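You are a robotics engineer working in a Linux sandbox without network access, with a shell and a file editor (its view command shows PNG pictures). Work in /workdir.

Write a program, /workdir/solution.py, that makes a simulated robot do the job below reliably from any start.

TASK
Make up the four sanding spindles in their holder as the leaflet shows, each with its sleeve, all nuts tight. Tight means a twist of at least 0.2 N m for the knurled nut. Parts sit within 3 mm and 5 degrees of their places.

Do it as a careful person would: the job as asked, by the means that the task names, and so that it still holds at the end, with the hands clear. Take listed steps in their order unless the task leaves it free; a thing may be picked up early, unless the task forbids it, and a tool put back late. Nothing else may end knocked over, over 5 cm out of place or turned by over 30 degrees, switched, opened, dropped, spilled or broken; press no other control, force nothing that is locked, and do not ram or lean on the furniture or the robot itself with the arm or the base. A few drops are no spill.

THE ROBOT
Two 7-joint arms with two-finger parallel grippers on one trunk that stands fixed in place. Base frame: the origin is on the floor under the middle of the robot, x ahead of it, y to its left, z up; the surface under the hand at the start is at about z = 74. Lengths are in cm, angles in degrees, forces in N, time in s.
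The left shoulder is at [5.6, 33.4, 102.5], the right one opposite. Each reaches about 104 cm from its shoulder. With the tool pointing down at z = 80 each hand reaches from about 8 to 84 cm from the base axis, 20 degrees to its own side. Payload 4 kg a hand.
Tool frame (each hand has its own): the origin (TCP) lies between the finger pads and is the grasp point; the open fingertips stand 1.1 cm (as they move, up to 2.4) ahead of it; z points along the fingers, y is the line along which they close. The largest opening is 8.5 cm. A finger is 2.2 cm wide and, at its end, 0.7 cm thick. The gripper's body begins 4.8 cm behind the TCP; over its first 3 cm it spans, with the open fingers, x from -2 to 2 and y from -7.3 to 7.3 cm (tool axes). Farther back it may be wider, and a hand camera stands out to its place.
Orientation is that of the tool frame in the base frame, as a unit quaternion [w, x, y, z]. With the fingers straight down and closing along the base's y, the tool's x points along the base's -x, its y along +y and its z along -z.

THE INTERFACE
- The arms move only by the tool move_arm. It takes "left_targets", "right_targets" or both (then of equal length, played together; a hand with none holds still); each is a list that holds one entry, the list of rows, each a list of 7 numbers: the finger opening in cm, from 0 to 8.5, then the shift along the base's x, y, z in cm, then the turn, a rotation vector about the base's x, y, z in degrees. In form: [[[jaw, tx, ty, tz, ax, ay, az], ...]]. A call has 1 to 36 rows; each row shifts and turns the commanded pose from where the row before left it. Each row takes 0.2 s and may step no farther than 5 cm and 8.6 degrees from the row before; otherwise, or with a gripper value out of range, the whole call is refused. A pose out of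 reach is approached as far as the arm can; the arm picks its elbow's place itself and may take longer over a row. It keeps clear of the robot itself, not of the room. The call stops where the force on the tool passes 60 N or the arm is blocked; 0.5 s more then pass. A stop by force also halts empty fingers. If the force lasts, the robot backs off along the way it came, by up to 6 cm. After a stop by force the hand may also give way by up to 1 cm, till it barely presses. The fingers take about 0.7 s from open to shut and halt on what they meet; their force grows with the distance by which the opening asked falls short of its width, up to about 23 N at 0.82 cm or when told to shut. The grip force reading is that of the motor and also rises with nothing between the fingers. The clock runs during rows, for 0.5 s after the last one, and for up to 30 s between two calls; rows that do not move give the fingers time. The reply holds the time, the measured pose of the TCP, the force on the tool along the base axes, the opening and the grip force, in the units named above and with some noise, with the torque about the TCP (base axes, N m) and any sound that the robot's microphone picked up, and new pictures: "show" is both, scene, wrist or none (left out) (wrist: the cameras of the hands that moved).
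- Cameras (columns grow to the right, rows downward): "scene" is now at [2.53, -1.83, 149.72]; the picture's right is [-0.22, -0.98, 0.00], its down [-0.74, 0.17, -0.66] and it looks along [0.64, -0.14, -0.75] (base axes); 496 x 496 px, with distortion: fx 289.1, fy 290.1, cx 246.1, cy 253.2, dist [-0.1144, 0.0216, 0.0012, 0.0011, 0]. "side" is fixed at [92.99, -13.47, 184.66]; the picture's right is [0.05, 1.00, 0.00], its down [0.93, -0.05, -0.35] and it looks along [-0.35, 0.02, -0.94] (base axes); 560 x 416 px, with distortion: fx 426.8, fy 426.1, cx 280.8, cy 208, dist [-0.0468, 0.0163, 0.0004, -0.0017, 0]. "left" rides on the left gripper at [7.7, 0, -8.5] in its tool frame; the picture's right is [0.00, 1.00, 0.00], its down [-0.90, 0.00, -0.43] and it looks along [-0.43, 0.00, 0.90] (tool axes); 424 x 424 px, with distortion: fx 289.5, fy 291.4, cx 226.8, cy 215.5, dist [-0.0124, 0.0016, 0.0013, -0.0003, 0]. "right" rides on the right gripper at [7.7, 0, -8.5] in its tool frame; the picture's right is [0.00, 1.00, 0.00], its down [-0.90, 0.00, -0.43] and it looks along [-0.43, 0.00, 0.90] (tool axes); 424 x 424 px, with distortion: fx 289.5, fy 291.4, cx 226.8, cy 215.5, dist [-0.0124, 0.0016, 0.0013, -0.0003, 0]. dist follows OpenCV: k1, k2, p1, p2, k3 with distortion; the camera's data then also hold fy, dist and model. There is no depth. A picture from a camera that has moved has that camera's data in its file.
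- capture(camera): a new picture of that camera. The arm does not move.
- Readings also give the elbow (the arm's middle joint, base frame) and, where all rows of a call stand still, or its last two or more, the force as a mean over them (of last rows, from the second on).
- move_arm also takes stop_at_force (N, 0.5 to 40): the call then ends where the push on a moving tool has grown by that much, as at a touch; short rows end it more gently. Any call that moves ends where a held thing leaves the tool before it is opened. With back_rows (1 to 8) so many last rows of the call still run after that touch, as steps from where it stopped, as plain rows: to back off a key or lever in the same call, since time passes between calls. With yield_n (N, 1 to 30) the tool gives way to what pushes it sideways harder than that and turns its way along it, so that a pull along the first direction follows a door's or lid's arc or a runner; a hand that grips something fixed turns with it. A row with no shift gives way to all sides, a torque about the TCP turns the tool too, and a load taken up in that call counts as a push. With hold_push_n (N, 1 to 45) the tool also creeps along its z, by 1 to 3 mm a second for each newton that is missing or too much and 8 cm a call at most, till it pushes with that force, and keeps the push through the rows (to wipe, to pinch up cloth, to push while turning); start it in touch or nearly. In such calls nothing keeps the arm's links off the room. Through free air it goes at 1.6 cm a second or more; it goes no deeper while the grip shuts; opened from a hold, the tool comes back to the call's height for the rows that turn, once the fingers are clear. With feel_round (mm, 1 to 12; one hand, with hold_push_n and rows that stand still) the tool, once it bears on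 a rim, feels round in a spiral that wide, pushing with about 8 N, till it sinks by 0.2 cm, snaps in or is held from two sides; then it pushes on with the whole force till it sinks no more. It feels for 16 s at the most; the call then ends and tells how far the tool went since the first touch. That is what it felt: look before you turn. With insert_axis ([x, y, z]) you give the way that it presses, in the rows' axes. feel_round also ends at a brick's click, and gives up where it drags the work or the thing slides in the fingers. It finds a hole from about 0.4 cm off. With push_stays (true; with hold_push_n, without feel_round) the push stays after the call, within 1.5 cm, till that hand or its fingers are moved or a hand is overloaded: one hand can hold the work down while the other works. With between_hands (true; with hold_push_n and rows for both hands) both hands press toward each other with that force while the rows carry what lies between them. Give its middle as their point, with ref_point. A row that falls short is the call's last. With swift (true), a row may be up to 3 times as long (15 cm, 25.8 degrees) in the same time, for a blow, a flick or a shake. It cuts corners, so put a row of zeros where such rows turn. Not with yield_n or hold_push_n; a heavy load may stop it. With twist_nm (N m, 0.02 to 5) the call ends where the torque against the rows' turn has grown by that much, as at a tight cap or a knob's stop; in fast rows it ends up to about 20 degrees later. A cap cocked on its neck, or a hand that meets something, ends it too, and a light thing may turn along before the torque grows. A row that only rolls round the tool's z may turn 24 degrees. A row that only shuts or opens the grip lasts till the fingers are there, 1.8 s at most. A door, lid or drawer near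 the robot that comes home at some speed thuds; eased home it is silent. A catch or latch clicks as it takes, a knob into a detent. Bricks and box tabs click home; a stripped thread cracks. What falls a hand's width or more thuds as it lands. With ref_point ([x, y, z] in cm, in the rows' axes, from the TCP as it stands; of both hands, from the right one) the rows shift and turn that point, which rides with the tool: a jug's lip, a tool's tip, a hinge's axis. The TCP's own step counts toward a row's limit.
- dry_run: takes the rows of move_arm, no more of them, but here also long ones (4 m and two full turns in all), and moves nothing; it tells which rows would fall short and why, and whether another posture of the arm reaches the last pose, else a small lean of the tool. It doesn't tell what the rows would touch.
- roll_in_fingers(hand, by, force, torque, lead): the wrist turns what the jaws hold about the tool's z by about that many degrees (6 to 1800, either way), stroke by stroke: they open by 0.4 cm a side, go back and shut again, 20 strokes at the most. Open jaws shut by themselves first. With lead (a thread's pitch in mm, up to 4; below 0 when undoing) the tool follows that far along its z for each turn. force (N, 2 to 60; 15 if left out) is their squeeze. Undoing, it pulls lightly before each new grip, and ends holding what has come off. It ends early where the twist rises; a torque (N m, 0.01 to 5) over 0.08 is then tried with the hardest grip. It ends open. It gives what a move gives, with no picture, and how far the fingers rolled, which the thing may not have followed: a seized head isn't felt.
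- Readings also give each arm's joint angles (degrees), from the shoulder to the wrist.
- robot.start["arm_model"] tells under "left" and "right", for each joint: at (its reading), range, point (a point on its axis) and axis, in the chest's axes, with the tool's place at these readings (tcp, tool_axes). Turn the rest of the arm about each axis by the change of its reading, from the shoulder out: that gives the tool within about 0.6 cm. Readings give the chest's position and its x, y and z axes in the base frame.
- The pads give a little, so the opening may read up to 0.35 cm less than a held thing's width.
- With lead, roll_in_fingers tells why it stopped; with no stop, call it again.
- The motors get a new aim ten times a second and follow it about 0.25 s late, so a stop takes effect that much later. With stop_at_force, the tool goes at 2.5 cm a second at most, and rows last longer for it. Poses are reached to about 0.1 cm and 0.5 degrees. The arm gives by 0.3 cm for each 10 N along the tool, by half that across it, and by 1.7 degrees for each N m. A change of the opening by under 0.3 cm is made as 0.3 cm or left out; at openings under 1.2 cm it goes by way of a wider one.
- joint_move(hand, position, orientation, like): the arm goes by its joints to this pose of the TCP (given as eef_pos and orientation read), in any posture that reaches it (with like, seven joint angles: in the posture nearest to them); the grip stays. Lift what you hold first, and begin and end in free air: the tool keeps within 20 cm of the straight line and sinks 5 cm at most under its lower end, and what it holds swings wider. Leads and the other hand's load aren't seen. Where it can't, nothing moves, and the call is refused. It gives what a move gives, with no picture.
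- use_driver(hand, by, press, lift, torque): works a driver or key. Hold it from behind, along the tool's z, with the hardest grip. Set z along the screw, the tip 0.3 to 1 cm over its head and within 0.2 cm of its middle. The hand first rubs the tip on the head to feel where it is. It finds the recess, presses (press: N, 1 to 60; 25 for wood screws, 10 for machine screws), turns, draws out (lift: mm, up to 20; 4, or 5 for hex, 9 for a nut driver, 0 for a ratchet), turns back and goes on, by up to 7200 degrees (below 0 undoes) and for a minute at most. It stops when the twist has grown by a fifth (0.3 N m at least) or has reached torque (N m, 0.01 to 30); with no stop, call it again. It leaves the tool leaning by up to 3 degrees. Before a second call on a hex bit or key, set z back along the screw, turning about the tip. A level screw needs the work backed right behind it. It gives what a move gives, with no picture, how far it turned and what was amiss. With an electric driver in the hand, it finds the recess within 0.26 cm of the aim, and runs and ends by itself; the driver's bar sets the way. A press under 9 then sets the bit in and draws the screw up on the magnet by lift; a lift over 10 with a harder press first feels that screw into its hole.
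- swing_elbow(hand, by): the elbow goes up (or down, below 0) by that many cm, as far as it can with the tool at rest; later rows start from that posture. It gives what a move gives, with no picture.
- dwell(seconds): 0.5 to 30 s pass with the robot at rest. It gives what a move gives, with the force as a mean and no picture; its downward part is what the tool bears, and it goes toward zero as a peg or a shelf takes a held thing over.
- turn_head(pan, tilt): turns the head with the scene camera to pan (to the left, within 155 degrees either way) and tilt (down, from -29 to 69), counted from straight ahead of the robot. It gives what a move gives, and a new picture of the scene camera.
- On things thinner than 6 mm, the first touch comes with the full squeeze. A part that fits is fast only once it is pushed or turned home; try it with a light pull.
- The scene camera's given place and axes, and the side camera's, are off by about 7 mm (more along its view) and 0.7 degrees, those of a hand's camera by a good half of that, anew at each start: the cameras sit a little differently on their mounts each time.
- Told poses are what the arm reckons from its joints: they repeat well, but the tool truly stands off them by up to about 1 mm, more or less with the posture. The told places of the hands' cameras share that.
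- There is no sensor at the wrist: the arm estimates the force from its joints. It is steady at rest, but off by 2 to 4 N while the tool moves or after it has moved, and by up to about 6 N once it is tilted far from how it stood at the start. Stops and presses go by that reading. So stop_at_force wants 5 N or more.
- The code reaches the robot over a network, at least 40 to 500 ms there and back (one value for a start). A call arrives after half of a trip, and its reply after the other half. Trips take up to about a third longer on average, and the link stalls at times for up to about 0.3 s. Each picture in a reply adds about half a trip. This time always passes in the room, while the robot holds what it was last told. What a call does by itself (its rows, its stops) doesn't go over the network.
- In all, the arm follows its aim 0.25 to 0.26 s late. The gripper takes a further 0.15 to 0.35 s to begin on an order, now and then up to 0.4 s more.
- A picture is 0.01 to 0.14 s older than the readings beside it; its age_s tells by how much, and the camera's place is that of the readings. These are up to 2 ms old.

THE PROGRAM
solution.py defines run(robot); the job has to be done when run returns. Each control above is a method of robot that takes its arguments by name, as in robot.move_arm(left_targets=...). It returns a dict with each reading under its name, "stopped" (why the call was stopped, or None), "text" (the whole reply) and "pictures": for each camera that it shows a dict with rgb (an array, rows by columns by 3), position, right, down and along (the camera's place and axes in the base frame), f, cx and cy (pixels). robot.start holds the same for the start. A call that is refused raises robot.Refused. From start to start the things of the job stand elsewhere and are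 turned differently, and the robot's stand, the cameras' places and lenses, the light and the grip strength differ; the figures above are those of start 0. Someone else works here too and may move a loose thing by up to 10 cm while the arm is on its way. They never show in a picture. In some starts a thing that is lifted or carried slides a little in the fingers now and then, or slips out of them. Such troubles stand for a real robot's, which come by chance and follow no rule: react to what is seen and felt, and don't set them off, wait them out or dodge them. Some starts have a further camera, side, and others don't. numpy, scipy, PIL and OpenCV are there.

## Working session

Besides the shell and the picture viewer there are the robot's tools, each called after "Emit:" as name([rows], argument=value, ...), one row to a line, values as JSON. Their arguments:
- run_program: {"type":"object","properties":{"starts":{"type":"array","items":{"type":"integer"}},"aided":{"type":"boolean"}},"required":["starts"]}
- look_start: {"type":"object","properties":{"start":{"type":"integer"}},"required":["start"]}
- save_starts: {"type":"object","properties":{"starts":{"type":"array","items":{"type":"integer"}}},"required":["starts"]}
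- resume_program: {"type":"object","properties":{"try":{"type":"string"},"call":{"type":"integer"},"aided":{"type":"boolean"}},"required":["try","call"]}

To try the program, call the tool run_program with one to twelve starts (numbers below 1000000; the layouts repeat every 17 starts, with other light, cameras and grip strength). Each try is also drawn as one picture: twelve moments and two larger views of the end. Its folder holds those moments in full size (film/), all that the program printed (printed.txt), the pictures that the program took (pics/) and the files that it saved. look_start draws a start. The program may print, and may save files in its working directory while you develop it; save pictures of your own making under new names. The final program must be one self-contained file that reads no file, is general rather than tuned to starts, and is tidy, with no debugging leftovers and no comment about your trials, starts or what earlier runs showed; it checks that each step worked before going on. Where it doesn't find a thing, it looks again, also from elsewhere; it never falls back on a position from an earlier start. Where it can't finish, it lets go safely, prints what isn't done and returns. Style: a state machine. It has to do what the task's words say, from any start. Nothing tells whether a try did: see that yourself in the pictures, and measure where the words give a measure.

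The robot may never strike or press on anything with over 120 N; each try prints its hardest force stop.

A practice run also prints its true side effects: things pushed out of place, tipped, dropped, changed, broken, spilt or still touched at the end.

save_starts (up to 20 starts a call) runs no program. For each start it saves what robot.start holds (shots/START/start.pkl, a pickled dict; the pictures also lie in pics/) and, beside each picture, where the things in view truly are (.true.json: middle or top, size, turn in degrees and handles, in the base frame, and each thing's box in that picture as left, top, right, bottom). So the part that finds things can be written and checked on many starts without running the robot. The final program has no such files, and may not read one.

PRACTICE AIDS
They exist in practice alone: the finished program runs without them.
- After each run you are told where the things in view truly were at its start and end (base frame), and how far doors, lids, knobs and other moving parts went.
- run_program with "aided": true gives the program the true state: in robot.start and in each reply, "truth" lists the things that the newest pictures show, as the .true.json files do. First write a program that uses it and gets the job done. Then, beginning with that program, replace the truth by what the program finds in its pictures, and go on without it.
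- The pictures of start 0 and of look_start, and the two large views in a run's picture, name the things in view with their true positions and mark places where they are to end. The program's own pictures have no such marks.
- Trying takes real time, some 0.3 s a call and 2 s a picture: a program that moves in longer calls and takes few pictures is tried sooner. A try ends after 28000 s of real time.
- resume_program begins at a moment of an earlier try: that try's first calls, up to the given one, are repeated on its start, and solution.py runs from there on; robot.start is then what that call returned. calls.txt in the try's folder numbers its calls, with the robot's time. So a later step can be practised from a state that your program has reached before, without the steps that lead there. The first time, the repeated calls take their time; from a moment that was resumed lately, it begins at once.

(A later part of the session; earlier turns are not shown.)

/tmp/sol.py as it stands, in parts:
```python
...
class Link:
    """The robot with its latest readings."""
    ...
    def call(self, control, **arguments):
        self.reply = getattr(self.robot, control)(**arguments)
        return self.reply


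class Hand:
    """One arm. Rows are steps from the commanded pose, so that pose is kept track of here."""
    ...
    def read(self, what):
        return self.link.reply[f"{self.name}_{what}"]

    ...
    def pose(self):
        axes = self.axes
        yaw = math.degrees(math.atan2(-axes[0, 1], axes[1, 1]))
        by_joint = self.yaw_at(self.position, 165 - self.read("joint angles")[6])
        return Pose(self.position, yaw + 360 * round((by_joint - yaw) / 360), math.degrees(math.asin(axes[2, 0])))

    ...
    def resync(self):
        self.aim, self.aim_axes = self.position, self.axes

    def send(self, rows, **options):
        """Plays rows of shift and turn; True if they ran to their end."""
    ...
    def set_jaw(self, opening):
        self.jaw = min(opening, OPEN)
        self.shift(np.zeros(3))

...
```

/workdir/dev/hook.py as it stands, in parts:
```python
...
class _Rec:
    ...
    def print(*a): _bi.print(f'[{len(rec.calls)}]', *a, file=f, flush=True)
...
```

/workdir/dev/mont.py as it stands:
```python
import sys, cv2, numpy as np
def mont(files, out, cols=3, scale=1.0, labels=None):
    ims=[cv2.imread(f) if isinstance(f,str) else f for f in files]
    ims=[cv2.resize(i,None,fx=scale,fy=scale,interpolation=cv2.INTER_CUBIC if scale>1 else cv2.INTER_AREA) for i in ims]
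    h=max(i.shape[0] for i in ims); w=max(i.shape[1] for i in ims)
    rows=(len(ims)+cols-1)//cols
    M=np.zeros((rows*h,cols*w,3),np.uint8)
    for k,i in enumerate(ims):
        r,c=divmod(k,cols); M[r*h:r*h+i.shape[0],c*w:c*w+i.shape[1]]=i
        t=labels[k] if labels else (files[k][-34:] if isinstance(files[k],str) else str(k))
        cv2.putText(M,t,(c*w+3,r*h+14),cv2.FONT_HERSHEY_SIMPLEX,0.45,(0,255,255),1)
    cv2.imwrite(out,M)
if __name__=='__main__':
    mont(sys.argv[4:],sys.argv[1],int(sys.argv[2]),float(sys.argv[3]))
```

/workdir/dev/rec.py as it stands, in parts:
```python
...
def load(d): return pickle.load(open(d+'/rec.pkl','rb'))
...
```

```bash
cd /workdir; cat src/p4_scene.py src/p5_plan.py; cat dev/build.sh; ls dev; cat dev/trace.py dev/hook.py 2>/dev/null
```

```text
# ---------------------------------------------------------------- what is known of the bench

class Scene:
    """The holder, the leaflet, the parts, and a map of where the table is bare or the stand's board lies."""
    CELL = 0.5

    def __init__(self, holder, leaflet):
        self.holder, self.table = holder, holder.origin[2]
        self.leaflet = leaflet and Frame(np.array([*leaflet.origin[:2], self.table]), leaflet.yaw)
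        self.loose, self.mounted = [], []
        self.grid = level_grid(MAP_LOW, MAP_HIGH, self.CELL, self.table)
        self.bare, self.board = np.zeros((2, *self.grid.shape[:2]), bool)
        self.board_gap = np.full(self.board.shape, 99.0)
        # Boxes in the holder's frame: from and to along it, half width, height.
        self.boxes = [(*HOLDER_ENDS, HOLDER_HALF_WIDTH, 3.1), (HOLDER_ENDS[0] - 2.8, HOLDER_ENDS[1] + 2.8, 1.4, 0.6)]
        self.boxes += [(at - 0.7, at + 0.7, 0.7, SPINDLE_TIP) for at in SPINDLE_AT]

    def alike(self, kind):
        """The mounted parts that have the colour of this kind."""
        return [part.points(0.1) for part in self.mounted if part.kind.family == kind.family]

    def fixtures(self):
        hulls = [self.holder.to_base(corners((a, b), (-half, half), (0, top))) for a, b, half, top in self.boxes]
        if self.leaflet:
            span = (-LEAFLET_HALF_WIDTH, LEAFLET_HALF_WIDTH)
            ridge = LEAFLET_HEIGHT * math.tan(math.radians(LEAFLET_LEAN))
            hulls.append(self.leaflet.to_base(np.r_[corners((0, LEAFLET_DEPTH), span, (0,)),
                                                    corners((ridge,), span, (LEAFLET_HEIGHT,))]))
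        return hulls + [part.points(0.1) for part in self.mounted]

    def observe(self, view, held=None, sought=None):
        """Takes in a picture; gives the loose parts that it shows, those of the sought kind even if fallen."""
        blind = view.fingers | view.cover([held.points(0.4)] if held else [])
        hidden = blind | view.cover(self.fixtures(), 1)
        shown = find_upright(view, self.table, hidden)
        if sought and sought.family != "washer":
            sure = view.cover([part.points() for part in shown if part.support > 0.9], 2)
            shown += find_fallen(view, sought, self.table, hidden | sure)
        unseen = []
        for part in self.loose:
            rivals = [new for new in shown if overlap(part, new)]
            if any(abs(new.tilt - part.tilt) < 45 for new in rivals):
                continue
            if again := track(view, part, blind) or track(view, part, hidden):
                shown.append(again)
            elif not rivals and not has_gone(view, part, hidden):
                unseen.append(part)
        shown = distinct(shown)
        self.loose = shown + unseen
        self.map_ground(view, hidden | view.cover([part.points(0.2) for part in self.loose]))
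        return shown

    def forget(self, part):
        self.loose = [other for other in self.loose if other is not part]

    def map_ground(self, view, hidden):
        below = apart(self.grid, view.eye) < 1.2 * (view.eye[2] - self.table)
        bare = below & (view.lay_flat([view.table & ~hidden], self.grid)[0] > 0.9)
        board = below & (view.lay_flat([view.wood & ~grow(hidden, 6)], self.grid + STAND_BOARD * UP)[0] > 0.9)
        board = cv2.morphologyEx(np.uint8(board), cv2.MORPH_OPEN, np.ones((2, 2))) > 0
        self.bare = (self.bare | bare) & ~board
        self.board = (self.board & ~bare) | board
        self.board_gap = cv2.distanceTransform(np.uint8(~self.board), cv2.DIST_L2, 5) * self.CELL - self.CELL

    def on_map(self, layer, points):
        return map_coordinates(layer, ((points[:, :2] - MAP_LOW) / self.CELL).T, order=1, mode="nearest")

    def gaps(self, points, but=None):
        """How far each point is from the things on the table, but for one part."""
        u, v, height = self.holder.from_base(points).T
        gaps = [np.max([a - u, u - b, np.abs(v) - half, height - top], axis=0) for a, b, half, top in self.boxes]
        gaps.append(np.maximum(self.on_map(self.board_gap, points), height - STAND_BOARD))
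        gaps += [part.gap(points) for part in self.loose + self.mounted if part is not but]
        if self.leaflet:
            u, v, _ = self.leaflet.from_base(points).T
            cos, sin, _ = heading(LEAFLET_LEAN)
            gaps.append(np.max([height * sin - u * cos, u - LEAFLET_DEPTH, np.abs(v) - LEAFLET_HALF_WIDTH,
                                height - LEAFLET_HEIGHT], axis=0) - 1.0)
        return np.min(gaps, axis=0)

    def clearance(self, pose, points, but=None):
        """The least gap of points that ride with the tool."""
        return self.gaps(pose.at + points @ pose.axes.T, but).min()

    def free_spot(self, near, suits):
        """A roomy and near place on the bare table that suits, else None."""
        bare = cv2.morphologyEx(np.uint8(self.bare), cv2.MORPH_CLOSE, np.ones((5, 5)))
        spots = self.grid[::4, ::4].reshape(-1, 3)
        room = np.minimum(self.on_map(cv2.distanceTransform(bare, cv2.DIST_L2, 5) * self.CELL, spots), self.gaps(spots))
        order = np.argsort(0.06 * apart(spots, near) - np.minimum(room, 8))
        return next(filter(suits, spots[order[room[order] > 4]]), None)
# ---------------------------------------------------------------- planning

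TRAVEL = 17.0           # height of the TCP over the table while it crosses the bench
OVERVIEW = 32.0
TIP_OVER_FOOT = {"drum": 2.3, "sleeve": 2.3, "washer": -0.2, "nut": 0.45}
PARKING = {"left": (38.0, 25.0, 102.0), "right": (33.0, -56.0, 102.0)}
INBOARD = 39.0          # the hand keeps to the right of this y if it can: the room at the left isn't seen
DETOUR = 2.5            # the cost of setting a part down and taking it anew
TURNING_LEAN = -30      # a fallen part taken at this lean is set down a quarter turn further


@dataclass
class Grip:
    """A way to take a part."""
    hand: Hand
    part: Solid
    pose: Pose
    opening: float
    cost: float = 0.0


def grip_pose(part, yaw, lean, table):
    """The pose at which the shut fingers hold a part by its sides; the yaw follows a part that lies."""
    sin = math.sin(math.radians(lean))
    if part.upright:
        back = PAD_HALF_WIDTH * min(2 * sin, 0.6)
        floor = table + (0.05 if part.kind.family == "washer" else 0.35) + (PAD_HALF_WIDTH - back) * sin
        tips = np.array([*part.foot[:2], max(part.foot[2] + TIP_OVER_FOOT[part.kind.family], floor)])
    else:
        if part.lying:
            yaw += (bearing(part.axis) - yaw + 90) % 180 - 90
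        back, tips = 0.0, part.bottom + max(part.half_height - 1.0, 0.2 + PAD_HALF_WIDTH * abs(sin)) * UP
        if lean < 0:    # the pads must clear the table after the turn, too
            tips = tips + min(0.3, (part.kind.height / 2 if part.lying else part.kind.radius) - 1.15) * heading(yaw)
    return Pose(tips - attitude(yaw, lean) @ [-back, 0, fingertip(2 * part.kind.radius)], yaw, lean)


def carrying_pose(held, spot, yaw):
    """The pose at which a held part, given in the tool frame, rests on a spot, as upright as the lean allows."""
    lean = (math.degrees(math.atan2(held.axis[0], -held.axis[2])) + 20) % 90 - 20
    return Pose(spot - held.moved(0, attitude(yaw, lean)).bottom, yaw, lean)


def can_work(hand, pose, table):
    """Whether the hand can go straight down to this pose, clear of the other one in its parking place."""
    other = PARKING["right" if hand.name == "left" else "left"]
    return (hand.reaches(pose) and hand.reaches(pose.at_height(table + TRAVEL))
            and min(apart(pose.at, other), apart(pose.wrist, other)) > 22)


def grip_poses(part, hand, table, direct):
    """Poses in which to take a part, each with the cost of the moves that it entails.

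    A direct grip puts an upright part straight on its spindle, or turns a fallen one the right way.
    """
    yaws = [hand.yaw_at(part.middle, winding) for winding in range(25, 320, 90 if part.lying else 10)]
    for lean in [0 if part.upright else TURNING_LEAN] if direct else range(0, 50, 10):
        for yaw in yaws:
            pose = grip_pose(part, yaw, lean, table)
            if not (direct and part.kind is NUT and part.lying and part.axis @ heading(pose.yaw) > 0):
                yield pose, (0 if direct else DETOUR + lean / 20) + ((hand.winding(pose) - 170) / 150) ** 2


def plan_grip(scene, part, hand, direct, failed=()):
    """The best grip of this hand, with room for the fingers and a free view, unlike those that failed; else None."""
    grips = []
    for spare, penalty in ((1.6, 0), (0.9, 1)):
        opening = 2 * part.kind.radius + spare
        points = hand_points(opening)
        for pose, cost in grip_poses(part, hand, scene.table, direct):
            if can_work(hand, pose, scene.table) and (room := scene.clearance(pose, points, part)) > 0.35:
                eyes = pose.at + pose.axes @ CAMERA_AT + np.outer([0, 6], UP)
                rays = np.linspace([part.middle + UP] * 2, eyes, 30).reshape(-1, 3)
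                sight = scene.gaps(rays, part).min() - part.kind.radius
                outboard = (pose.at + points @ pose.axes.T)[:, 1].max() - INBOARD
                repeats = sum(old.hand is hand and apart(old.pose.at, pose.at) < 2 and abs(old.pose.yaw - pose.yaw) < 45
                              for old in failed)
                cost += penalty + 2 * max(0, 1.5 - room) + max(0, -sight) + max(0, outboard) + 2 * repeats
                grips.append(Grip(hand, part, pose, opening, cost))
        if any(grip.cost < DETOUR for grip in grips):
            break
    return min(grips, key=lambda grip: grip.cost, default=None)


def plan_route(scene, hand, start, end):
    """Waypoints between two poses at the height of travel; they draw back where reach or room is short."""
    points = hand_points(OPEN)[::3]

    def drawn_back(pose):
        at = hand.shoulder + min(apart(pose.at, hand.shoulder), 44) * heading(bearing(pose.at - hand.shoulder))
        return Pose(np.array([*at[:2], pose.at[2]]), pose.yaw)

    def passable(route):
        poses = [a.towards(b, share) for a, b in zip([start] + route, route) for share in np.linspace(0.1, 0.9, 12)]
        return all(hand.reaches(pose) and scene.clearance(pose, points) > 0.5 for pose in poses)

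    routes = [end], [drawn_back(start), end], [drawn_back(end), end], [drawn_back(start), drawn_back(end), end]
    return next((route for route in routes if passable(route)), routes[-1])
cd /workdir; (python3 -c "import sys; sys.path.insert(0,'dev'); from rec import *; print(src(),end='')"; for f in "$@"; do cat dev/$f.py; done) > solution.py; python3 -m pyflakes solution.py 2>/dev/null; python3 -c "import solution"; wc -l solution.py
E.pkl
base.py
build.sh
cal008.pkl
cal9.pkl
cal9b.pkl
cl.py
e1.py
e2.py
e3.py
e4.py
e5.py
ed.py
ev.py
exp1.py
exp2.py
hook.py
js.py
kin.py
lg.py
ly.py
m.png
m2.png
mont.py
nv.py
pv.py
rec.py
s1.py
s2.py
sl.py
slips.py
src_v10
t1.py
t2.py
t3.py
t4.py
t5.py
t6.py
t7.py
t8.py
trace.py
v1.py
v10.py
v2.py
v3.py
v4.py
v5.py
v6.py
v7.py
v8.py
v9.py
vis.py


# ---- development trace
def _wrap(name):
    f = getattr(Job, name)
    def g(self, *a, **k):
        r = f(self, *a, **k); h = self.hand
        np.set_printoptions(suppress=True, precision=2, linewidth=200)
        x = ''
        if name == 'choose' and r is State.APPROACH:
            q = self.grip; x = f'{q.hand.name} {q.part.foot} w{q.hand.winding(q.pose):.0f} l{q.pose.lean} c{q.cost:.1f}'
        elif name == 'next_step': x = f'===== {self.step}'
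        elif name == 'calibrate': x = f'{self.scene.holder} ' + ' '.join(f'{s[0].name[0]}{s[2][:2]}' for s in self.stations) + f' loose {len(self.scene.loose)}'
        elif name == 'measure_held':
            c = self.carried; x = f'{r.foot} d{h.axes.T @ (r.foot - c.foot)} tilt {r.tilt:.1f} g{r.grown:.2f} s{r.support:.2f} v{r.visible:.2f} o{h.opening} gf{h.read("grip_force")}'
        else: x = f'{h.name} {h.position} F{h.read("ft_force")}' + (f' foot {self.foot_height():.2f}' if self.held else '')
        print(f't{self.link.reply["t"]:.0f} {name}', x); return r
    setattr(Job, name, g)
for _n in [s.name.lower() for s in State if s is not State.END] + ['measure_held']: _wrap(_n)
_lg = Job.let_go
def _let_go(self, k):
    if self.held: print(f'   let go at {self.foot_height():.2f} F{self.hand.read("ft_force")}')
    _lg(self, k)
Job.let_go = _let_go

_fos = find_on_spindle
def find_on_spindle(view, seat, *a):
    p = _fos(view, seat, *a)
    print('   on spindle', p and f'{p.foot - seat.foot} tilt {p.tilt:.0f} s{p.support:.2f} v{p.visible:.2f}'); return p


# ---- development hook: records every call
import pickle as _pk, traceback as _tb, builtins as _bi
class _Rec:
    def __init__(s, robot):
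        s._r = robot; s.start = robot.start; s.Refused = robot.Refused; s.calls = []
    def __getattr__(s, name):
        f = getattr(s._r, name)
        def g(**kw):
            try:
                r = f(**kw)
            except s._r.Refused as e:
                s.calls.append((name, kw, 'REFUSED ' + str(e))); raise
            s.calls.append((name, kw, r)); return r
        return g
_run = run
def run(robot):
    global print
    rec = _Rec(robot); f = open('log.txt', 'w')
    def print(*a): _bi.print(f'[{len(rec.calls)}]', *a, file=f, flush=True)
    try:
        _run(rec)
    except Exception:
        print(_tb.format_exc()); _bi.print(_tb.format_exc()[-600:])
    finally:
        _pk.dump((rec.start, rec.calls), open('rec.pkl', 'wb'))
```

```bash
cd /workdir; for s in 17 21; do echo == $s; grep -nE 'roll' runs/013_start$s/log.txt | cut -c1-400; grep -n roll runs/013_start$s/calls.txt | cut -c1-300; done; ls runs/013_start21
```

```text
== 17
112:112 239.3 s roll_in_fingers
113:113 298.9 s roll_in_fingers
114:114 365.8 s roll_in_fingers
== 21
113:113 246.7 s roll_in_fingers
114:114 306.9 s roll_in_fingers
115:115 366.3 s roll_in_fingers
116:116 400.6 s roll_in_fingers
calls.txt
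film
film.png
log.txt
pics
printed.txt
rec.pkl
solution.py
```

```bash
cd /workdir; cat dev/rec.py; python3 - <<'E'
import pickle,glob
for d in sorted(glob.glob('runs/013*'))+sorted(glob.glob('runs/010_start21'))+sorted(glob.glob('runs/010_start22')):
    st,calls=pickle.load(open(d+'/rec.pkl','rb'))
    print('==',d)
    for i,(n,kw,r) in enumerate(calls):
        if n=='roll_in_fingers':
            h=kw['hand']
            t=[l for l in r['text'].split('\n') if not l.startswith(('left_','right_','t:','chest','head'))]
            print(i+1,kw['by'],r['t'],r[h+'_eef_pos'][2],r[h+'_moment'][2],r['stopped'],'|',' '.join(t)[:260])
E
```

```text
import pickle,glob,sys,os,numpy as np,cv2
np.set_printoptions(suppress=True,precision=2,linewidth=170)
sys.path.insert(0,'/workdir/dev')
from mont import mont
def load(d): return pickle.load(open(d+'/rec.pkl','rb'))
def src(parts=None):
    fs=sorted(glob.glob('/workdir/src/p*.py'))
    return '\n\n'.join(open(f).read().rstrip('\n')+'\n' for f in fs[:parts])
def mod(parts=None):
    import types
    m=types.ModuleType('sol'); sys.modules['sol']=m; open('/tmp/sol.py','w').write(src(parts)); exec(compile(src(parts),'/tmp/sol.py','exec'),m.__dict__); return m
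def shots(d):
    s,calls=load(d)
    last=s
    for i,(n,kw,r) in enumerate(calls):
        if isinstance(r,dict) and 'left_eef_pos' in r: last=r
        if n=='capture' and kw['camera'] in('left','right'): yield i,kw['camera'],{**last,**r}
def truth(d):
    s,calls=load(d); T={}
    for r in [s]+[c[2] for c in calls if isinstance(c[2],dict)]:
        for t in r.get('truth') or []: T[(t['name'],tuple(t['centre']))]=t
    return list(T.values())
== runs/013_start17
112 720 239.3 85.48 -0.07 None | fingers rolled: 720.0 strokes: 5
113 720 298.9 85.26 -0.09 None | fingers rolled: 720.0 strokes: 5
114 720 365.8 84.96 0.05 the twist at the wrist rose to the torque asked for | fingers rolled: 681.0 strokes: 6 stopped: the twist at the wrist rose to the torque asked for
== runs/013_start21
113 720 246.7 85.66 -0.03 None | fingers rolled: 720.0 strokes: 5
114 720 306.9 85.44 0.15 None | fingers rolled: 720.0 strokes: 5
115 720 366.3 85.26 0.05 None | fingers rolled: 720.0 strokes: 5
116 720 400.6 85.28 0.1 the twist at the wrist rose to the torque asked for | fingers rolled: 111.0 strokes: 4 stopped: the twist at the wrist rose to the torque asked for
== runs/010_start21
446 720 790.5 85.5 -0.18 None | fingers rolled: 720.0 strokes: 5
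447 720 850.0 85.16 0.08 None | fingers rolled: 720.0 strokes: 5
448 720 910.2 85.0 0.06 None | fingers rolled: 720.0 strokes: 5
449 720 924.6 85.0 -0.11 the twist at the wrist rose to the torque asked for | fingers rolled: 39.0 strokes: 2 stopped: the twist at the wrist rose to the torque asked for
480 720 1021.4 85.9 0.04 None | fingers rolled: 720.0 strokes: 5
481 720 1081.0 85.75 0.12 None | fingers rolled: 720.0 strokes: 5
482 720 1141.0 85.58 0.01 None | fingers rolled: 720.0 strokes: 5
483 720 1192.1 85.63 0.11 the twist at the wrist rose to the torque asked for | fingers rolled: 223.0 strokes: 6 stopped: the twist at the wrist rose to the torque asked for
541 720 1341.0 85.79 -0.05 None | fingers rolled: 720.0 strokes: 5
542 720 1401.1 85.65 -0.05 None | fingers rolled: 720.0 strokes: 6
543 720 1460.4 85.5 -0.11 None | fingers rolled: 720.0 strokes: 6
544 720 1521.3 85.64 -0.03 None | fingers rolled: 328.0 strokes: 7
545 720 1588.5 85.74 -0.07 None | fingers rolled: 408.0 strokes: 8
554 720 1673.7 85.3 -0.11 None | fingers rolled: 695.0 strokes: 7
555 720 1704.5 85.32 0.05 the twist at the wrist rose to the torque asked for | fingers rolled: 179.0 strokes: 4 stopped: the twist at the wrist rose to the torque asked for
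606 720 1838.4 85.83 0.05 None | fingers rolled: 720.0 strokes: 5
607 720 1897.6 85.65 0.19 None | fingers rolled: 720.0 strokes: 6
608 720 1957.5 85.51 0.11 None | fingers rolled: 720.0 strokes: 6
609 720 2033.8 85.68 0.0 None | fingers rolled: 516.0 strokes: 8
610 720 2100.8 85.73 0.05 None | fingers rolled: 471.0 strokes: 8
624 720 2186.7 85.31 0.0 the twist at the wrist rose to the torque asked for | fingers rolled: 484.0 strokes: 8 stopped: the twist at the wrist rose to the torque asked for
== runs/010_start22
455 720 877.1 85.6 0.03 None | fingers rolled: 720.0 strokes: 5
456 720 936.5 85.37 0.0 None | fingers rolled: 720.0 strokes: 5
457 720 996.9 85.17 -0.11 None | fingers rolled: 720.0 strokes: 5
458 720 1009.2 85.18 0.06 the twist at the wrist rose to the torque asked for | fingers rolled: 11.0 strokes: 2 stopped: the twist at the wrist rose to the torque asked for
507 720 1152.2 85.8 -0.08 None | fingers rolled: 720.0 strokes: 5
508 720 1212.2 85.68 -0.05 None | fingers rolled: 720.0 strokes: 5
509 720 1271.2 85.52 0.04 None | fingers rolled: 720.0 strokes: 5
510 720 1284.2 85.54 0.06 the twist at the wrist rose to the torque asked for | fingers rolled: 11.0 strokes: 2 stopped: the twist at the wrist rose to the torque asked for
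550 720 1408.4 85.95 -0.02 None | fingers rolled: 720.0 strokes: 5
551 720 1468.3 85.71 -0.06 None | fingers rolled: 720.0 strokes: 6
552 720 1528.7 85.64 0.01 None | fingers rolled: 720.0 strokes: 6
553 720 1541.4 85.66 -0.02 the twist at the wrist rose to the torque asked for | fingers rolled: 11.0 strokes: 2 stopped: the twist at the wrist rose to the torque asked for
608 720 1697.0 85.87 0.02 None | fingers rolled: 720.0 strokes: 5
609 720 1757.8 85.61 0.02 None | fingers rolled: 720.0 strokes: 6
610 720 1818.2 85.47 -0.04 None | fingers rolled: 720.0 strokes: 6
611 720 1831.5 85.49 -0.02 the twist at the wrist rose to the torque asked for | fingers rolled: 11.0 strokes: 2 stopped: the twist at the wrist rose to the torque asked for
```

```bash
cd /workdir; cat > dev/exp3.py <<'E'

# ---- experiment: nut angle against torque
def run(robot):
    link = Link(robot); hand = Hand(link, 'right'); hand.jaw = hand.opening
    def ny():
        r = robot.capture(camera=hand.name)
        return [(t['yaw'], t['centre'][2]) for t in r.get('truth', []) if 'nut' in t['name'] and t['centre'][2] > 80]
    y0 = hand.pose.yaw
    def sweep(label, steps):
        o = []
        for k, a in enumerate(steps):
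            hand.send([np.r_[0, 0, 0, 0, 0, a / 2]] * 2 + [np.zeros(6)] * 3)
            m = [hand.read('moment')[2]] + [link.call('dwell', seconds=0.5)['right_moment'][2] for _ in range(3)]
            o.append(f"{hand.pose.yaw - y0:.1f}:{np.mean(m):.2f}~{np.std(m):.2f}[{ny()[0][0]:.0f}]")
        print(label, ' '.join(o))
    print('after roll', ny(), hand.opening, hand.read('joint angles'))
    r = robot.capture(camera=hand.name); print([t for t in r['truth'] if 'nut' in t['name'] and t['centre'][2] > 80])
    hand.set_jaw(0.0); print('shut', ny(), hand.read('grip_force'), hand.read('moment'))
    sweep('loosen', [1] * 10)
    sweep('tighten', [-1] * 18)
    sweep('loosen', [1] * 10)
    hand.set_jaw(3.6)
    for tq in (0.3, 0.3, 0.5):
        r = link.call('roll_in_fingers', hand='right', by=90, torque=tq, lead=1.25)
        print(tq, r['text'].split('fingers rolled')[1][:150].replace('\n', ' '), ny())
E
sh dev/build.sh exp3
```

```text
1561 solution.py
```

Emit:
resume_program(try="013_start17", call=114, aided=true)

```text
start 17: the program ran to its end; ended at 595 s after 201 calls; force stops 0; side effects: none; picture: runs/014_start17/film.png
truly, at the start (base frame, cm): thin sanding sleeve middle [52.8, -11.8, 76.5], turned 155.0 degrees; small sanding sleeve middle [63.2, -38.7, 76.5], turned -38.0 degrees; small rubber drum middle [55.6, -63.7, 76.5], turned -25.0 degrees; small washer middle [64.1, 24.6, 76.3], turned -92.0 degrees; medium sanding sleeve middle [73.1, -28.2, 76.5], turned 171.0 degrees; medium rubber drum middle [68.9, -62.1, 76.5], turned -45.0 degrees; medium washer middle [63.9, 18.8, 76.3], turned -92.0 degrees; large sanding sleeve middle [48.2, -26.0, 76.5], turned -55.0 degrees; large rubber drum middle [73.1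, -36.5, 76.5], turned -57.0 degrees; large washer middle [64.3, 30.9, 76.3], turned -92.0 degrees; knurled nut middle [72.0, -20.8, 74.7], turned -12.0 degrees; knurled nut middle [78.3, 15.3, 74.7], turned 112.0 degrees; knurled nut middle [52.6, 29.6, 74.7], turned 155.0 degrees; knurled nut middle [44.9, 3.3, 74.7], turned 26.0 degrees; washer stand middle [64.0, 22.4, 75.4], turned -92.0 degrees
truly, at the end (base frame, cm): thin sanding sleeve middle [62.8, -2.0, 79.7], turned -155.0 degrees; small sanding sleeve middle [63.2, -38.7, 76.5], turned -38.0 degrees; small rubber drum middle [55.6, -63.7, 76.5], turned -25.0 degrees; small washer middle [64.1, 24.6, 76.3], turned -92.0 degrees; medium sanding sleeve middle [73.1, -28.2, 76.5], turned 171.0 degrees; medium rubber drum middle [68.9, -62.1, 76.5], turned -45.0 degrees; medium washer middle [63.9, 18.8, 76.3], turned -92.0 degrees; large sanding sleeve middle [48.2, -26.0, 76.5], turned -55.0 degrees; large rubber drum middle [73.1, -36.5, 76.5], turned -57.0 degrees; large washer middle [64.3, 30.9, 76.3], turned -92.0 degrees; knurled nut middle [72.0, -20.8, 74.7], turned -12.0 degrees; knurled nut middle [78.3, 15.3, 74.7], turned 112.0 degrees; knurled nut middle [52.6, 29.6, 74.7], turned 155.0 degrees; knurled nut middle [62.8, -2.0, 83.0], turned 58.0 degrees; washer stand middle [64.0, 22.4, 75.4], turned -92.0 degrees; leaflet middle [91.6, -27.4, 87.3], turned -80.0 degrees
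after roll [(62.0, 83.0)] 4.08 [30.7, 57.4, 6.4, 49.7, -6.1, 74.6, -53.9]
[{'name': 'knurled nut', 'centre': [62.8, -2.0, 83.0], 'size': [2.7, 2.7, 1.5], 'yaw': 62.0, 'tilt': 0, 'foot_top_z': [82.2, 83.7]}]
shut [(62.0, 83.0)] 40.2 [-0.12, 0.07, 0.05]
loosen 0.5:-0.05~0.00[62] 1.9:-0.04~0.01[63] 2.7:-0.03~0.00[64] 3.5:-0.02~0.01[65] 4.7:0.03~0.00[66] 5.5:-0.01~0.00[67] 6.9:0.01~0.01[68] 7.8:-0.03~0.00[69] 8.6:-0.06~0.00[70] 9.8:-0.02~0.00[71]
tighten 8.9:0.07~0.01[70] 7.8:0.02~0.01[69] 6.9:-0.03~0.00[68] 5.8:-0.08~0.00[67] 4.8:-0.09~0.00[66] 3.8:-0.05~0.00[65] 2.9:-0.07~0.01[64] 1.6:-0.03~0.00[63] 0.8:0.05~0.00[62] 0.1:0.09~0.00[62] -1.2:0.05~0.00[60] -2.0:-0.01~0.00[60] -3.1:0.14~0.06[59] -3.9:0.13~0.02[58] -5.0:0.07~0.04[58] -5.8:0.05~0.04[58] -7.1:0.04~0.07[58] -8.1:0.02~0.06[58]
loosen -7.7:-0.35~0.01[58] -6.7:-0.28~0.02[59] -5.6:-0.18~0.01[59] -4.1:-0.02~0.00[61] -3.4:0.02~0.00[62] -2.2:0.04~0.01[63] -1.3:0.02~0.02[63] -0.2:0.06~0.01[64] 0.7:-0.01~0.02[65] 1.6:-0.03~0.02[66]
0.3 : 11.0 strokes: 2 stopped: the twist at the wrist rose to the torque asked for [(59.0, 83.0)]
0.3 : 1.0 strokes: 2 stopped: the twist at the wrist rose to the torque asked for [(58.0, 83.0)]
0.5 : 90.0 strokes: 2 [(58.0, 83.0)]
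```

```bash
cd /workdir; grep -ohE 'o2\.[67][0-9]* gf[0-9.]+' runs/0{08,09,10}*/log.txt | awk '{print substr($2,3)}' | sort -n | awk '{a[NR]=$1} END{print a[1],a[int(NR/10)],a[int(NR/4)],a[int(NR/2)],a[NR]}'
for d in runs/010*; do echo -n "$d $(grep -ohE 'o2\.[67][0-9]* gf[0-9.]+' $d/log.txt | tail -1); "; done; echo
cat > dev/exp3.py <<'E'

# ---- experiment: nut angle against torque
def run(robot):
    link = Link(robot); hand = Hand(link, 'right'); hand.jaw = hand.opening
    def ny():
        r = robot.capture(camera=hand.name)
        return [t['yaw'] for t in r.get('truth', []) if 'nut' in t['name'] and t['centre'][2] > 80][0]
    def loosen(label):
        hand.set_jaw(3.4); a = ny(); hand.set_jaw(0.0); m = [hand.read('moment')[2]]; y0 = hand.pose.yaw
        for k in range(9):
            hand.send([np.r_[0, 0, 0, 0, 0, 0.6]]); m.append(hand.read('moment')[2])
        print(label, 'nut', a, '->', ny(), 'hand', round(hand.pose.yaw - y0, 1), m)
    def back(deg):
        hand.set_jaw(3.4); hand.send([np.r_[0, 0, 0, 0, 0, deg / 5]] * 5); hand.set_jaw(0.0)
    loosen('after roll')
    for step, n in ((1, 20), (3, 20), (10, 6), (20, 4), (3, 20)):
        back(step * n - 6)
        hand.send([np.r_[0, 0, 0, 0, 0, -step]] * n)
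        loosen(f'slide {step}x{n} end {hand.read("moment")[2]}')
    for kw in (dict(torque=0.3), dict(torque=0.25, force=60), dict(torque=1.0, force=60), dict(force=60)):
        hand.set_jaw(3.4)
        r = link.call('roll_in_fingers', hand='right', by=90, **kw); hand.resync()
        loosen(f"{kw} {r['text'].split('fingers rolled')[1][:50]}".replace('\n', ' '))
E
sh dev/build.sh exp3
```

```text
21.1 22.6 23.6 27.3 44.4
runs/010_start17 o2.68 gf39.7; runs/010_start19 o2.6 gf43.6; runs/010_start20 o2.62 gf37.7; runs/010_start21 o2.64 gf22.9; runs/010_start22 o2.61 gf28.2; runs/010_start23 o2.68 gf24.1; runs/010_start24 o2.69 gf37.0; runs/010_start25 o2.65 gf27.0; runs/010_start27 o2.65 gf35.2; runs/010_start28 o2.67 gf22.7; runs/010_start29 ; runs/010_start30 o2.7 gf22.0; 
1559 solution.py
```

Emit:
resume_program(try="013_start21", call=116, aided=true)

```text
start 21: the program ran to its end; ended at 621 s after 158 calls; force stops 0; side effects: sp nut1 is still touched; picture: runs/015_start21/film.png
truly, at the start (base frame, cm): thin sanding sleeve middle [48.2, 0.6, 76.5], turned -34.0 degrees; small sanding sleeve middle [70.7, -49.3, 76.5], turned 69.0 degrees; small rubber drum middle [80.5, -59.2, 76.5], turned 99.0 degrees; small washer middle [61.3, 15.7, 76.3], turned -113.0 degrees; medium sanding sleeve middle [69.2, -28.3, 76.5], turned -70.0 degrees; medium rubber drum middle [50.7, -44.2, 76.5], turned 51.0 degrees; medium washer middle [59.0, 10.3, 76.3], turned -113.0 degrees; large sanding sleeve middle [49.0, -30.2, 76.5], turned 150.0 degrees; large rubber drum middle [39.5, -45.8, 76.5], turned -6.0 degrees; large washer middle [63.7, 21.5, 76.3], turned -113.0 degrees; knurled nut middle [51.6, -11.4, 74.7], turned 47.0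 degrees; knurled nut middle [46.2, -14.7, 74.7], turned 98.0 degrees; knurled nut middle [71.4, 23.7, 74.7], turned 74.0 degrees; knurled nut middle [70.5, 10.6, 74.7], turned -86.0 degrees; washer stand middle [60.4, 13.7, 75.4], turned -113.0 degrees
truly, at the end (base frame, cm): thin sanding sleeve middle [62.8, -12.0, 79.7], turned 3.0 degrees; small sanding sleeve middle [70.7, -49.3, 76.5], turned 69.0 degrees; small rubber drum middle [80.5, -59.2, 76.5], turned 99.0 degrees; small washer middle [61.3, 15.7, 76.3], turned -113.0 degrees; medium sanding sleeve middle [69.2, -28.3, 76.5], turned -70.0 degrees; medium rubber drum middle [50.7, -44.2, 76.5], turned 51.0 degrees; medium washer middle [59.0, 10.3, 76.3], turned -113.0 degrees; large sanding sleeve middle [49.0, -30.2, 76.5], turned 150.0 degrees; large rubber drum middle [39.5, -45.8, 76.5], turned -6.0 degrees; large washer middle [63.7, 21.5, 76.3], turned -113.0 degrees; knurled nut middle [51.6, -11.4, 74.7], turned 47.0 degrees; knurled nut middle [62.8, -12.0, 83.0], turned 148.0 degrees; knurled nut middle [71.4, 23.7, 74.7], turned 74.0 degrees; knurled nut middle [70.5, 10.6, 74.7], turned -86.0 degrees; leaflet middle [87.3, -24.5, 87.3], turned -98.0 degrees; washer stand middle [60.4, 13.7, 75.4], turned -113.0 degrees
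after roll nut 148.0 -> 148.0 hand 5.0 [0.11, 0.02, 0.03, 0.0, -0.07, -0.07, -0.08, -0.13, -0.15, -0.19]
slide 1x20 end 0.47 nut 148.0 -> 148.0 hand 5.2 [0.15, 0.03, -0.04, -0.04, -0.05, -0.04, -0.08, -0.21, -0.18, -0.18]
slide 3x20 end 0.23 nut 148.0 -> 148.0 hand 5.1 [-0.05, -0.09, -0.1, -0.08, -0.04, -0.14, -0.15, -0.12, -0.1, -0.21]
slide 10x6 end 0.37 nut 148.0 -> 148.0 hand 5.1 [0.04, 0.01, -0.02, -0.02, -0.02, 0.04, 0.02, 0.01, -0.06, -0.04]
slide 20x4 end 0.25 nut 148.0 -> 148.0 hand 5.1 [0.06, -0.04, -0.03, -0.01, 0.03, 0.07, 0.0, -0.03, 0.0, -0.14]
slide 3x20 end 0.24 nut 148.0 -> 148.0 hand 5.0 [0.02, 0.0, -0.09, -0.12, -0.13, -0.05, -0.06, -0.02, 0.0, -0.04]
{'torque': 0.3} : 90.0 strokes: 2 nut 148.0 -> 148.0 hand 5.2 [0.06, -0.07, -0.12, -0.13, -0.2, -0.21, -0.2, -0.2, -0.23, -0.26]
{'torque': 0.25, 'force': 60} : 2.0 strokes: 2 stopped: the twist at the wrist r nut 148.0 -> 148.0 hand 5.1 [0.14, 0.07, 0.04, 0.03, 0.04, -0.01, 0.0, 0.02, -0.05, -0.05]
{'torque': 1.0, 'force': 60} : 90.0 strokes: 2 nut 148.0 -> 152.0 hand 5.2 [-0.02, -0.21, -0.24, -0.22, -0.01, -0.03, -0.04, -0.07, -0.07, -0.04]
{'force': 60} : 11.0 strokes: 2 stopped: it turns too hard, or t nut 148.0 -> 148.0 hand 4.6 [0.09, 0.05, -0.02, -0.11, -0.13, -0.17, -0.17, -0.23, -0.28, -0.26]
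```

```bash
cd /workdir; cat > dev/exp3.py <<'E'

# ---- experiment: torque while the fingers slide round a seated nut
def run(robot):
    link = Link(robot); hand = Hand(link, 'right'); hand.jaw = hand.opening
    def ny():
        r = robot.capture(camera=hand.name)
        return [t['yaw'] for t in r.get('truth', []) if 'nut' in t['name'] and t['centre'][2] > 80][0]
    def sweep(label, step, n):
        m, o = [], []
        for k in range(n):
            hand.send([np.r_[0, 0, 0, 0, 0, step]]); m.append(hand.read('moment')[2]); o.append(hand.read('opening'))
        print(label, f'mean {np.mean(m):.2f}', ' '.join(f'{100*x:.0f}' for x in m), '| F', hand.read('ft_force'), 'nut', ny())
        if hand.jaw == 0: print('   opening', ' '.join(f'{100*(x-2.6):.0f}' for x in o))
    hand.set_jaw(3.6); sweep('open back', 3, 30); sweep('open on', -3, 30); hand.send([np.r_[0, 0, 0, 0, 0, 18]] * 5)
    hand.set_jaw(0.0); sweep('shut on', -3, 30); hand.set_jaw(3.6); print('nut', ny())
    hand.set_jaw(0.0); sweep('shut back', 1, 16)
E
sh dev/build.sh exp3
```

```text
1552 solution.py
```

Emit:
resume_program(try="013_start21", call=116, aided=true)

```text
start 21: the program ran to its end; ended at 507 s after 116 calls; force stops 0; side effects: sp nut1 is still touched; picture: runs/016_start21/film.png
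truly, at the start (base frame, cm): thin sanding sleeve middle [48.2, 0.6, 76.5], turned -34.0 degrees; small sanding sleeve middle [70.7, -49.3, 76.5], turned 69.0 degrees; small rubber drum middle [80.5, -59.2, 76.5], turned 99.0 degrees; small washer middle [61.3, 15.7, 76.3], turned -113.0 degrees; medium sanding sleeve middle [69.2, -28.3, 76.5], turned -70.0 degrees; medium rubber drum middle [50.7, -44.2, 76.5], turned 51.0 degrees; medium washer middle [59.0, 10.3, 76.3], turned -113.0 degrees; large sanding sleeve middle [49.0, -30.2, 76.5], turned 150.0 degrees; large rubber drum middle [39.5, -45.8, 76.5], turned -6.0 degrees; large washer middle [63.7, 21.5, 76.3], turned -113.0 degrees; knurled nut middle [51.6, -11.4, 74.7], turned 47.0 degrees; knurled nut middle [46.2, -14.7, 74.7], turned 98.0 degrees; knurled nut middle [71.4, 23.7, 74.7], turned 74.0 degrees; knurled nut middle [70.5, 10.6, 74.7], turned -86.0 degrees; washer stand middle [60.4, 13.7, 75.4], turned -113.0 degrees
truly, at the end (base frame, cm): thin sanding sleeve middle [62.8, -12.0, 79.7], turned 3.0 degrees; small sanding sleeve middle [70.7, -49.3, 76.5], turned 69.0 degrees; small rubber drum middle [80.5, -59.2, 76.5], turned 99.0 degrees; small washer middle [61.3, 15.7, 76.3], turned -113.0 degrees; medium sanding sleeve middle [69.2, -28.3, 76.5], turned -70.0 degrees; medium rubber drum middle [50.7, -44.2, 76.5], turned 51.0 degrees; medium washer middle [59.0, 10.3, 76.3], turned -113.0 degrees; large sanding sleeve middle [49.0, -30.2, 76.5], turned 150.0 degrees; large rubber drum middle [39.5, -45.8, 76.5], turned -6.0 degrees; large washer middle [63.7, 21.5, 76.3], turned -113.0 degrees; knurled nut middle [51.6, -11.4, 74.7], turned 47.0 degrees; knurled nut middle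 [62.8, -12.0, 83.0], turned 157.0 degrees; knurled nut middle [71.4, 23.7, 74.7], turned 74.0 degrees; knurled nut middle [70.5, 10.6, 74.7], turned -86.0 degrees; leaflet middle [87.3, -24.5, 87.3], turned -98.0 degrees; washer stand middle [60.4, 13.7, 75.4], turned -113.0 degrees
open back mean 0.00 3 1 -2 0 -8 -2 8 2 -1 -5 -11 -19 -10 2 -1 7 17 10 2 9 9 2 3 5 0 -1 0 -11 -1 -2 | F [0.9, 3.0, 2.3] nut 148.0
open on mean 0.03 4 12 3 5 -7 -6 0 6 7 2 0 5 1 -4 0 8 3 15 18 13 7 -6 -3 11 7 -1 -5 -2 2 0 | F [1.4, 3.6, 2.1] nut 148.0
shut on mean 0.15 35 37 21 14 20 17 6 4 7 16 19 11 16 21 8 8 1 7 25 41 36 14 22 6 4 -1 3 2 10 14 | F [-1.0, 3.9, 2.2] nut 148.0
   opening 8 8 8 8 8 8 4 4 0 4 8 8 8 8 8 8 4 4 0 4 8 8 8 8 8 8 4 4 0 4
nut 148.0
shut back mean -0.03 -8 -5 0 5 -6 -11 -12 -13 12 13 4 -4 -11 -14 -3 1 | F [-0.8, 3.5, 2.6] nut 157.0
   opening 4 4 0 0 0 0 4 4 4 4 4 4 4 4 4 4
```

Emit:
resume_program(try="013_start17", call=114, aided=true)

```text
start 17: the program ran to its end; ended at 461 s after 116 calls; force stops 0; side effects: sp nut3 is still touched; picture: runs/017_start17/film.png
truly, at the start (base frame, cm): thin sanding sleeve middle [52.8, -11.8, 76.5], turned 155.0 degrees; small sanding sleeve middle [63.2, -38.7, 76.5], turned -38.0 degrees; small rubber drum middle [55.6, -63.7, 76.5], turned -25.0 degrees; small washer middle [64.1, 24.6, 76.3], turned -92.0 degrees; medium sanding sleeve middle [73.1, -28.2, 76.5], turned 171.0 degrees; medium rubber drum middle [68.9, -62.1, 76.5], turned -45.0 degrees; medium washer middle [63.9, 18.8, 76.3], turned -92.0 degrees; large sanding sleeve middle [48.2, -26.0, 76.5], turned -55.0 degrees; large rubber drum middle [73.1, -36.5, 76.5], turned -57.0 degrees; large washer middle [64.3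, 30.9, 76.3], turned -92.0 degrees; knurled nut middle [72.0, -20.8, 74.7], turned -12.0 degrees; knurled nut middle [78.3, 15.3, 74.7], turned 112.0 degrees; knurled nut middle [52.6, 29.6, 74.7], turned 155.0 degrees; knurled nut middle [44.9, 3.3, 74.7], turned 26.0 degrees; washer stand middle [64.0, 22.4, 75.4], turned -92.0 degrees
truly, at the end (base frame, cm): thin sanding sleeve middle [62.8, -2.0, 79.7], turned -155.0 degrees; small sanding sleeve middle [63.2, -38.7, 76.5], turned -38.0 degrees; small rubber drum middle [55.6, -63.7, 76.5], turned -25.0 degrees; small washer middle [64.1, 24.6, 76.3], turned -92.0 degrees; medium sanding sleeve middle [73.1, -28.2, 76.5], turned 171.0 degrees; medium rubber drum middle [68.9, -62.1, 76.5], turned -45.0 degrees; medium washer middle [63.9, 18.8, 76.3], turned -92.0 degrees; large sanding sleeve middle [48.2, -26.0, 76.5], turned -55.0 degrees; large rubber drum middle [73.1, -36.5, 76.5], turned -57.0 degrees; large washer middle [64.3, 30.9, 76.3], turned -92.0 degrees; knurled nut middle [72.0, -20.8, 74.7], turned -12.0 degrees; knurled nut middle [78.3, 15.3, 74.7], turned 112.0 degrees; knurled nut middle [52.6, 29.6, 74.7], turned 155.0 degrees; knurled nut middle [62.8, -2.0, 83.0], turned 63.0 degrees; washer stand middle [64.0, 22.4, 75.4], turned -92.0 degrees; leaflet middle [91.6, -27.4, 87.3], turned -80.0 degrees
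open back mean -0.01 -4 -15 -7 12 6 -11 8 5 15 -7 -6 -4 16 -3 -6 -8 -3 -3 4 -14 3 -4 0 -11 -6 8 6 -9 21 1 | F [-0.3, 1.1, 1.0] nut 62.0
open on mean -0.00 11 8 -8 -10 -16 9 -6 -7 -6 -5 0 6 -2 2 -2 -3 1 -7 -3 8 4 9 8 -3 -9 9 7 6 -5 -3 | F [-1.0, 0.9, 0.0] nut 62.0
shut on mean 0.33 19 20 31 36 9 20 37 45 49 42 35 28 21 27 18 26 56 50 57 50 40 32 21 13 6 21 33 61 42 49 | F [-0.4, 1.5, 0.9] nut 58.0
   opening 8 8 8 8 4 -1 -1 4 8 8 8 8 8 8 4 -1 4 4 8 8 8 8 8 8 4 -1 4 4 8 8
nut 58.0
shut back mean -0.16 -28 -24 -29 -27 -28 -19 -15 -9 -16 -15 -13 -19 -27 5 -1 2 | F [-0.5, 0.4, 1.3] nut 63.0
   opening 8 8 8 8 8 8 4 4 4 4 -1 -1 -1 -1 -1 -1
```

```bash
cd /workdir; cat dev/ed.py; python3 - <<'E'
import pickle
st,calls=pickle.load(open('runs/013_start17/rec.pkl','rb'))
for i in range(108,120):
    n,kw,r=calls[i]; print(i+1,n,[ (t['yaw'],t['centre']) for t in r.get('truth') or [] if 'nut' in t['name']], 'truth' in r)
E
```

```text
def sub(p,*pairs):
    p='/workdir/src/'+p; s=open(p).read()
    for a,b in pairs:
        if isinstance(a,tuple):
            i=s.index(a[0]); j=s.index(a[1],i) if a[1] else len(s); s=s[:i]+b+s[j:]
        else:
            assert s.count(a)==1,(p,a,s.count(a)); s=s.replace(a,b)
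    open(p,'w').write(s)
109 move_arm [(-12.0, [72.0, -20.8, 74.7]), (112.0, [78.3, 15.3, 74.7]), (155.0, [52.6, 29.6, 74.7]), (58.0, [62.8, -2.0, 85.0])] True
110 move_arm [(-12.0, [72.0, -20.8, 74.7]), (112.0, [78.3, 15.3, 74.7]), (155.0, [52.6, 29.6, 74.7]), (58.0, [62.8, -2.0, 83.7])] True
111 move_arm [(-12.0, [72.0, -20.8, 74.7]), (112.0, [78.3, 15.3, 74.7]), (155.0, [52.6, 29.6, 74.7]), (58.0, [62.8, -2.0, 83.7])] True
112 roll_in_fingers [(-12.0, [72.0, -20.8, 74.7]), (112.0, [78.3, 15.3, 74.7]), (155.0, [52.6, 29.6, 74.7]), (58.0, [62.8, -2.0, 83.5])] True
113 roll_in_fingers [(-12.0, [72.0, -20.8, 74.7]), (112.0, [78.3, 15.3, 74.7]), (155.0, [52.6, 29.6, 74.7]), (57.0, [62.8, -2.0, 83.2])] True
114 roll_in_fingers [(-12.0, [72.0, -20.8, 74.7]), (112.0, [78.3, 15.3, 74.7]), (155.0, [52.6, 29.6, 74.7]), (62.0, [62.8, -2.0, 83.0])] True
115 move_arm [(-12.0, [72.0, -20.8, 74.7]), (112.0, [78.3, 15.3, 74.7]), (155.0, [52.6, 29.6, 74.7]), (62.0, [62.8, -2.0, 83.0])] True
116 move_arm [(-12.0, [72.0, -20.8, 74.7]), (112.0, [78.3, 15.3, 74.7]), (155.0, [52.6, 29.6, 74.7]), (62.0, [62.8, -2.0, 83.0])] True
117 move_arm [(-12.0, [72.0, -20.8, 74.7]), (112.0, [78.3, 15.3, 74.7]), (155.0, [52.6, 29.6, 74.7]), (62.0, [62.8, -2.0, 83.0])] True
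118 capture [(-12.0, [72.0, -20.8, 74.7]), (112.0, [78.3, 15.3, 74.7]), (155.0, [52.6, 29.6, 74.7]), (62.0, [62.8, -2.0, 83.0])] True
119 move_arm [(-12.0, [72.0, -20.8, 74.7]), (112.0, [78.3, 15.3, 74.7]), (155.0, [52.6, 29.6, 74.7]), (62.0, [62.8, -2.0, 83.0])] True
120 move_arm [(-12.0, [72.0, -20.8, 74.7]), (112.0, [78.3, 15.3, 74.7]), (155.0, [52.6, 29.6, 74.7]), (62.0, [62.8, -2.0, 83.0])] True
```

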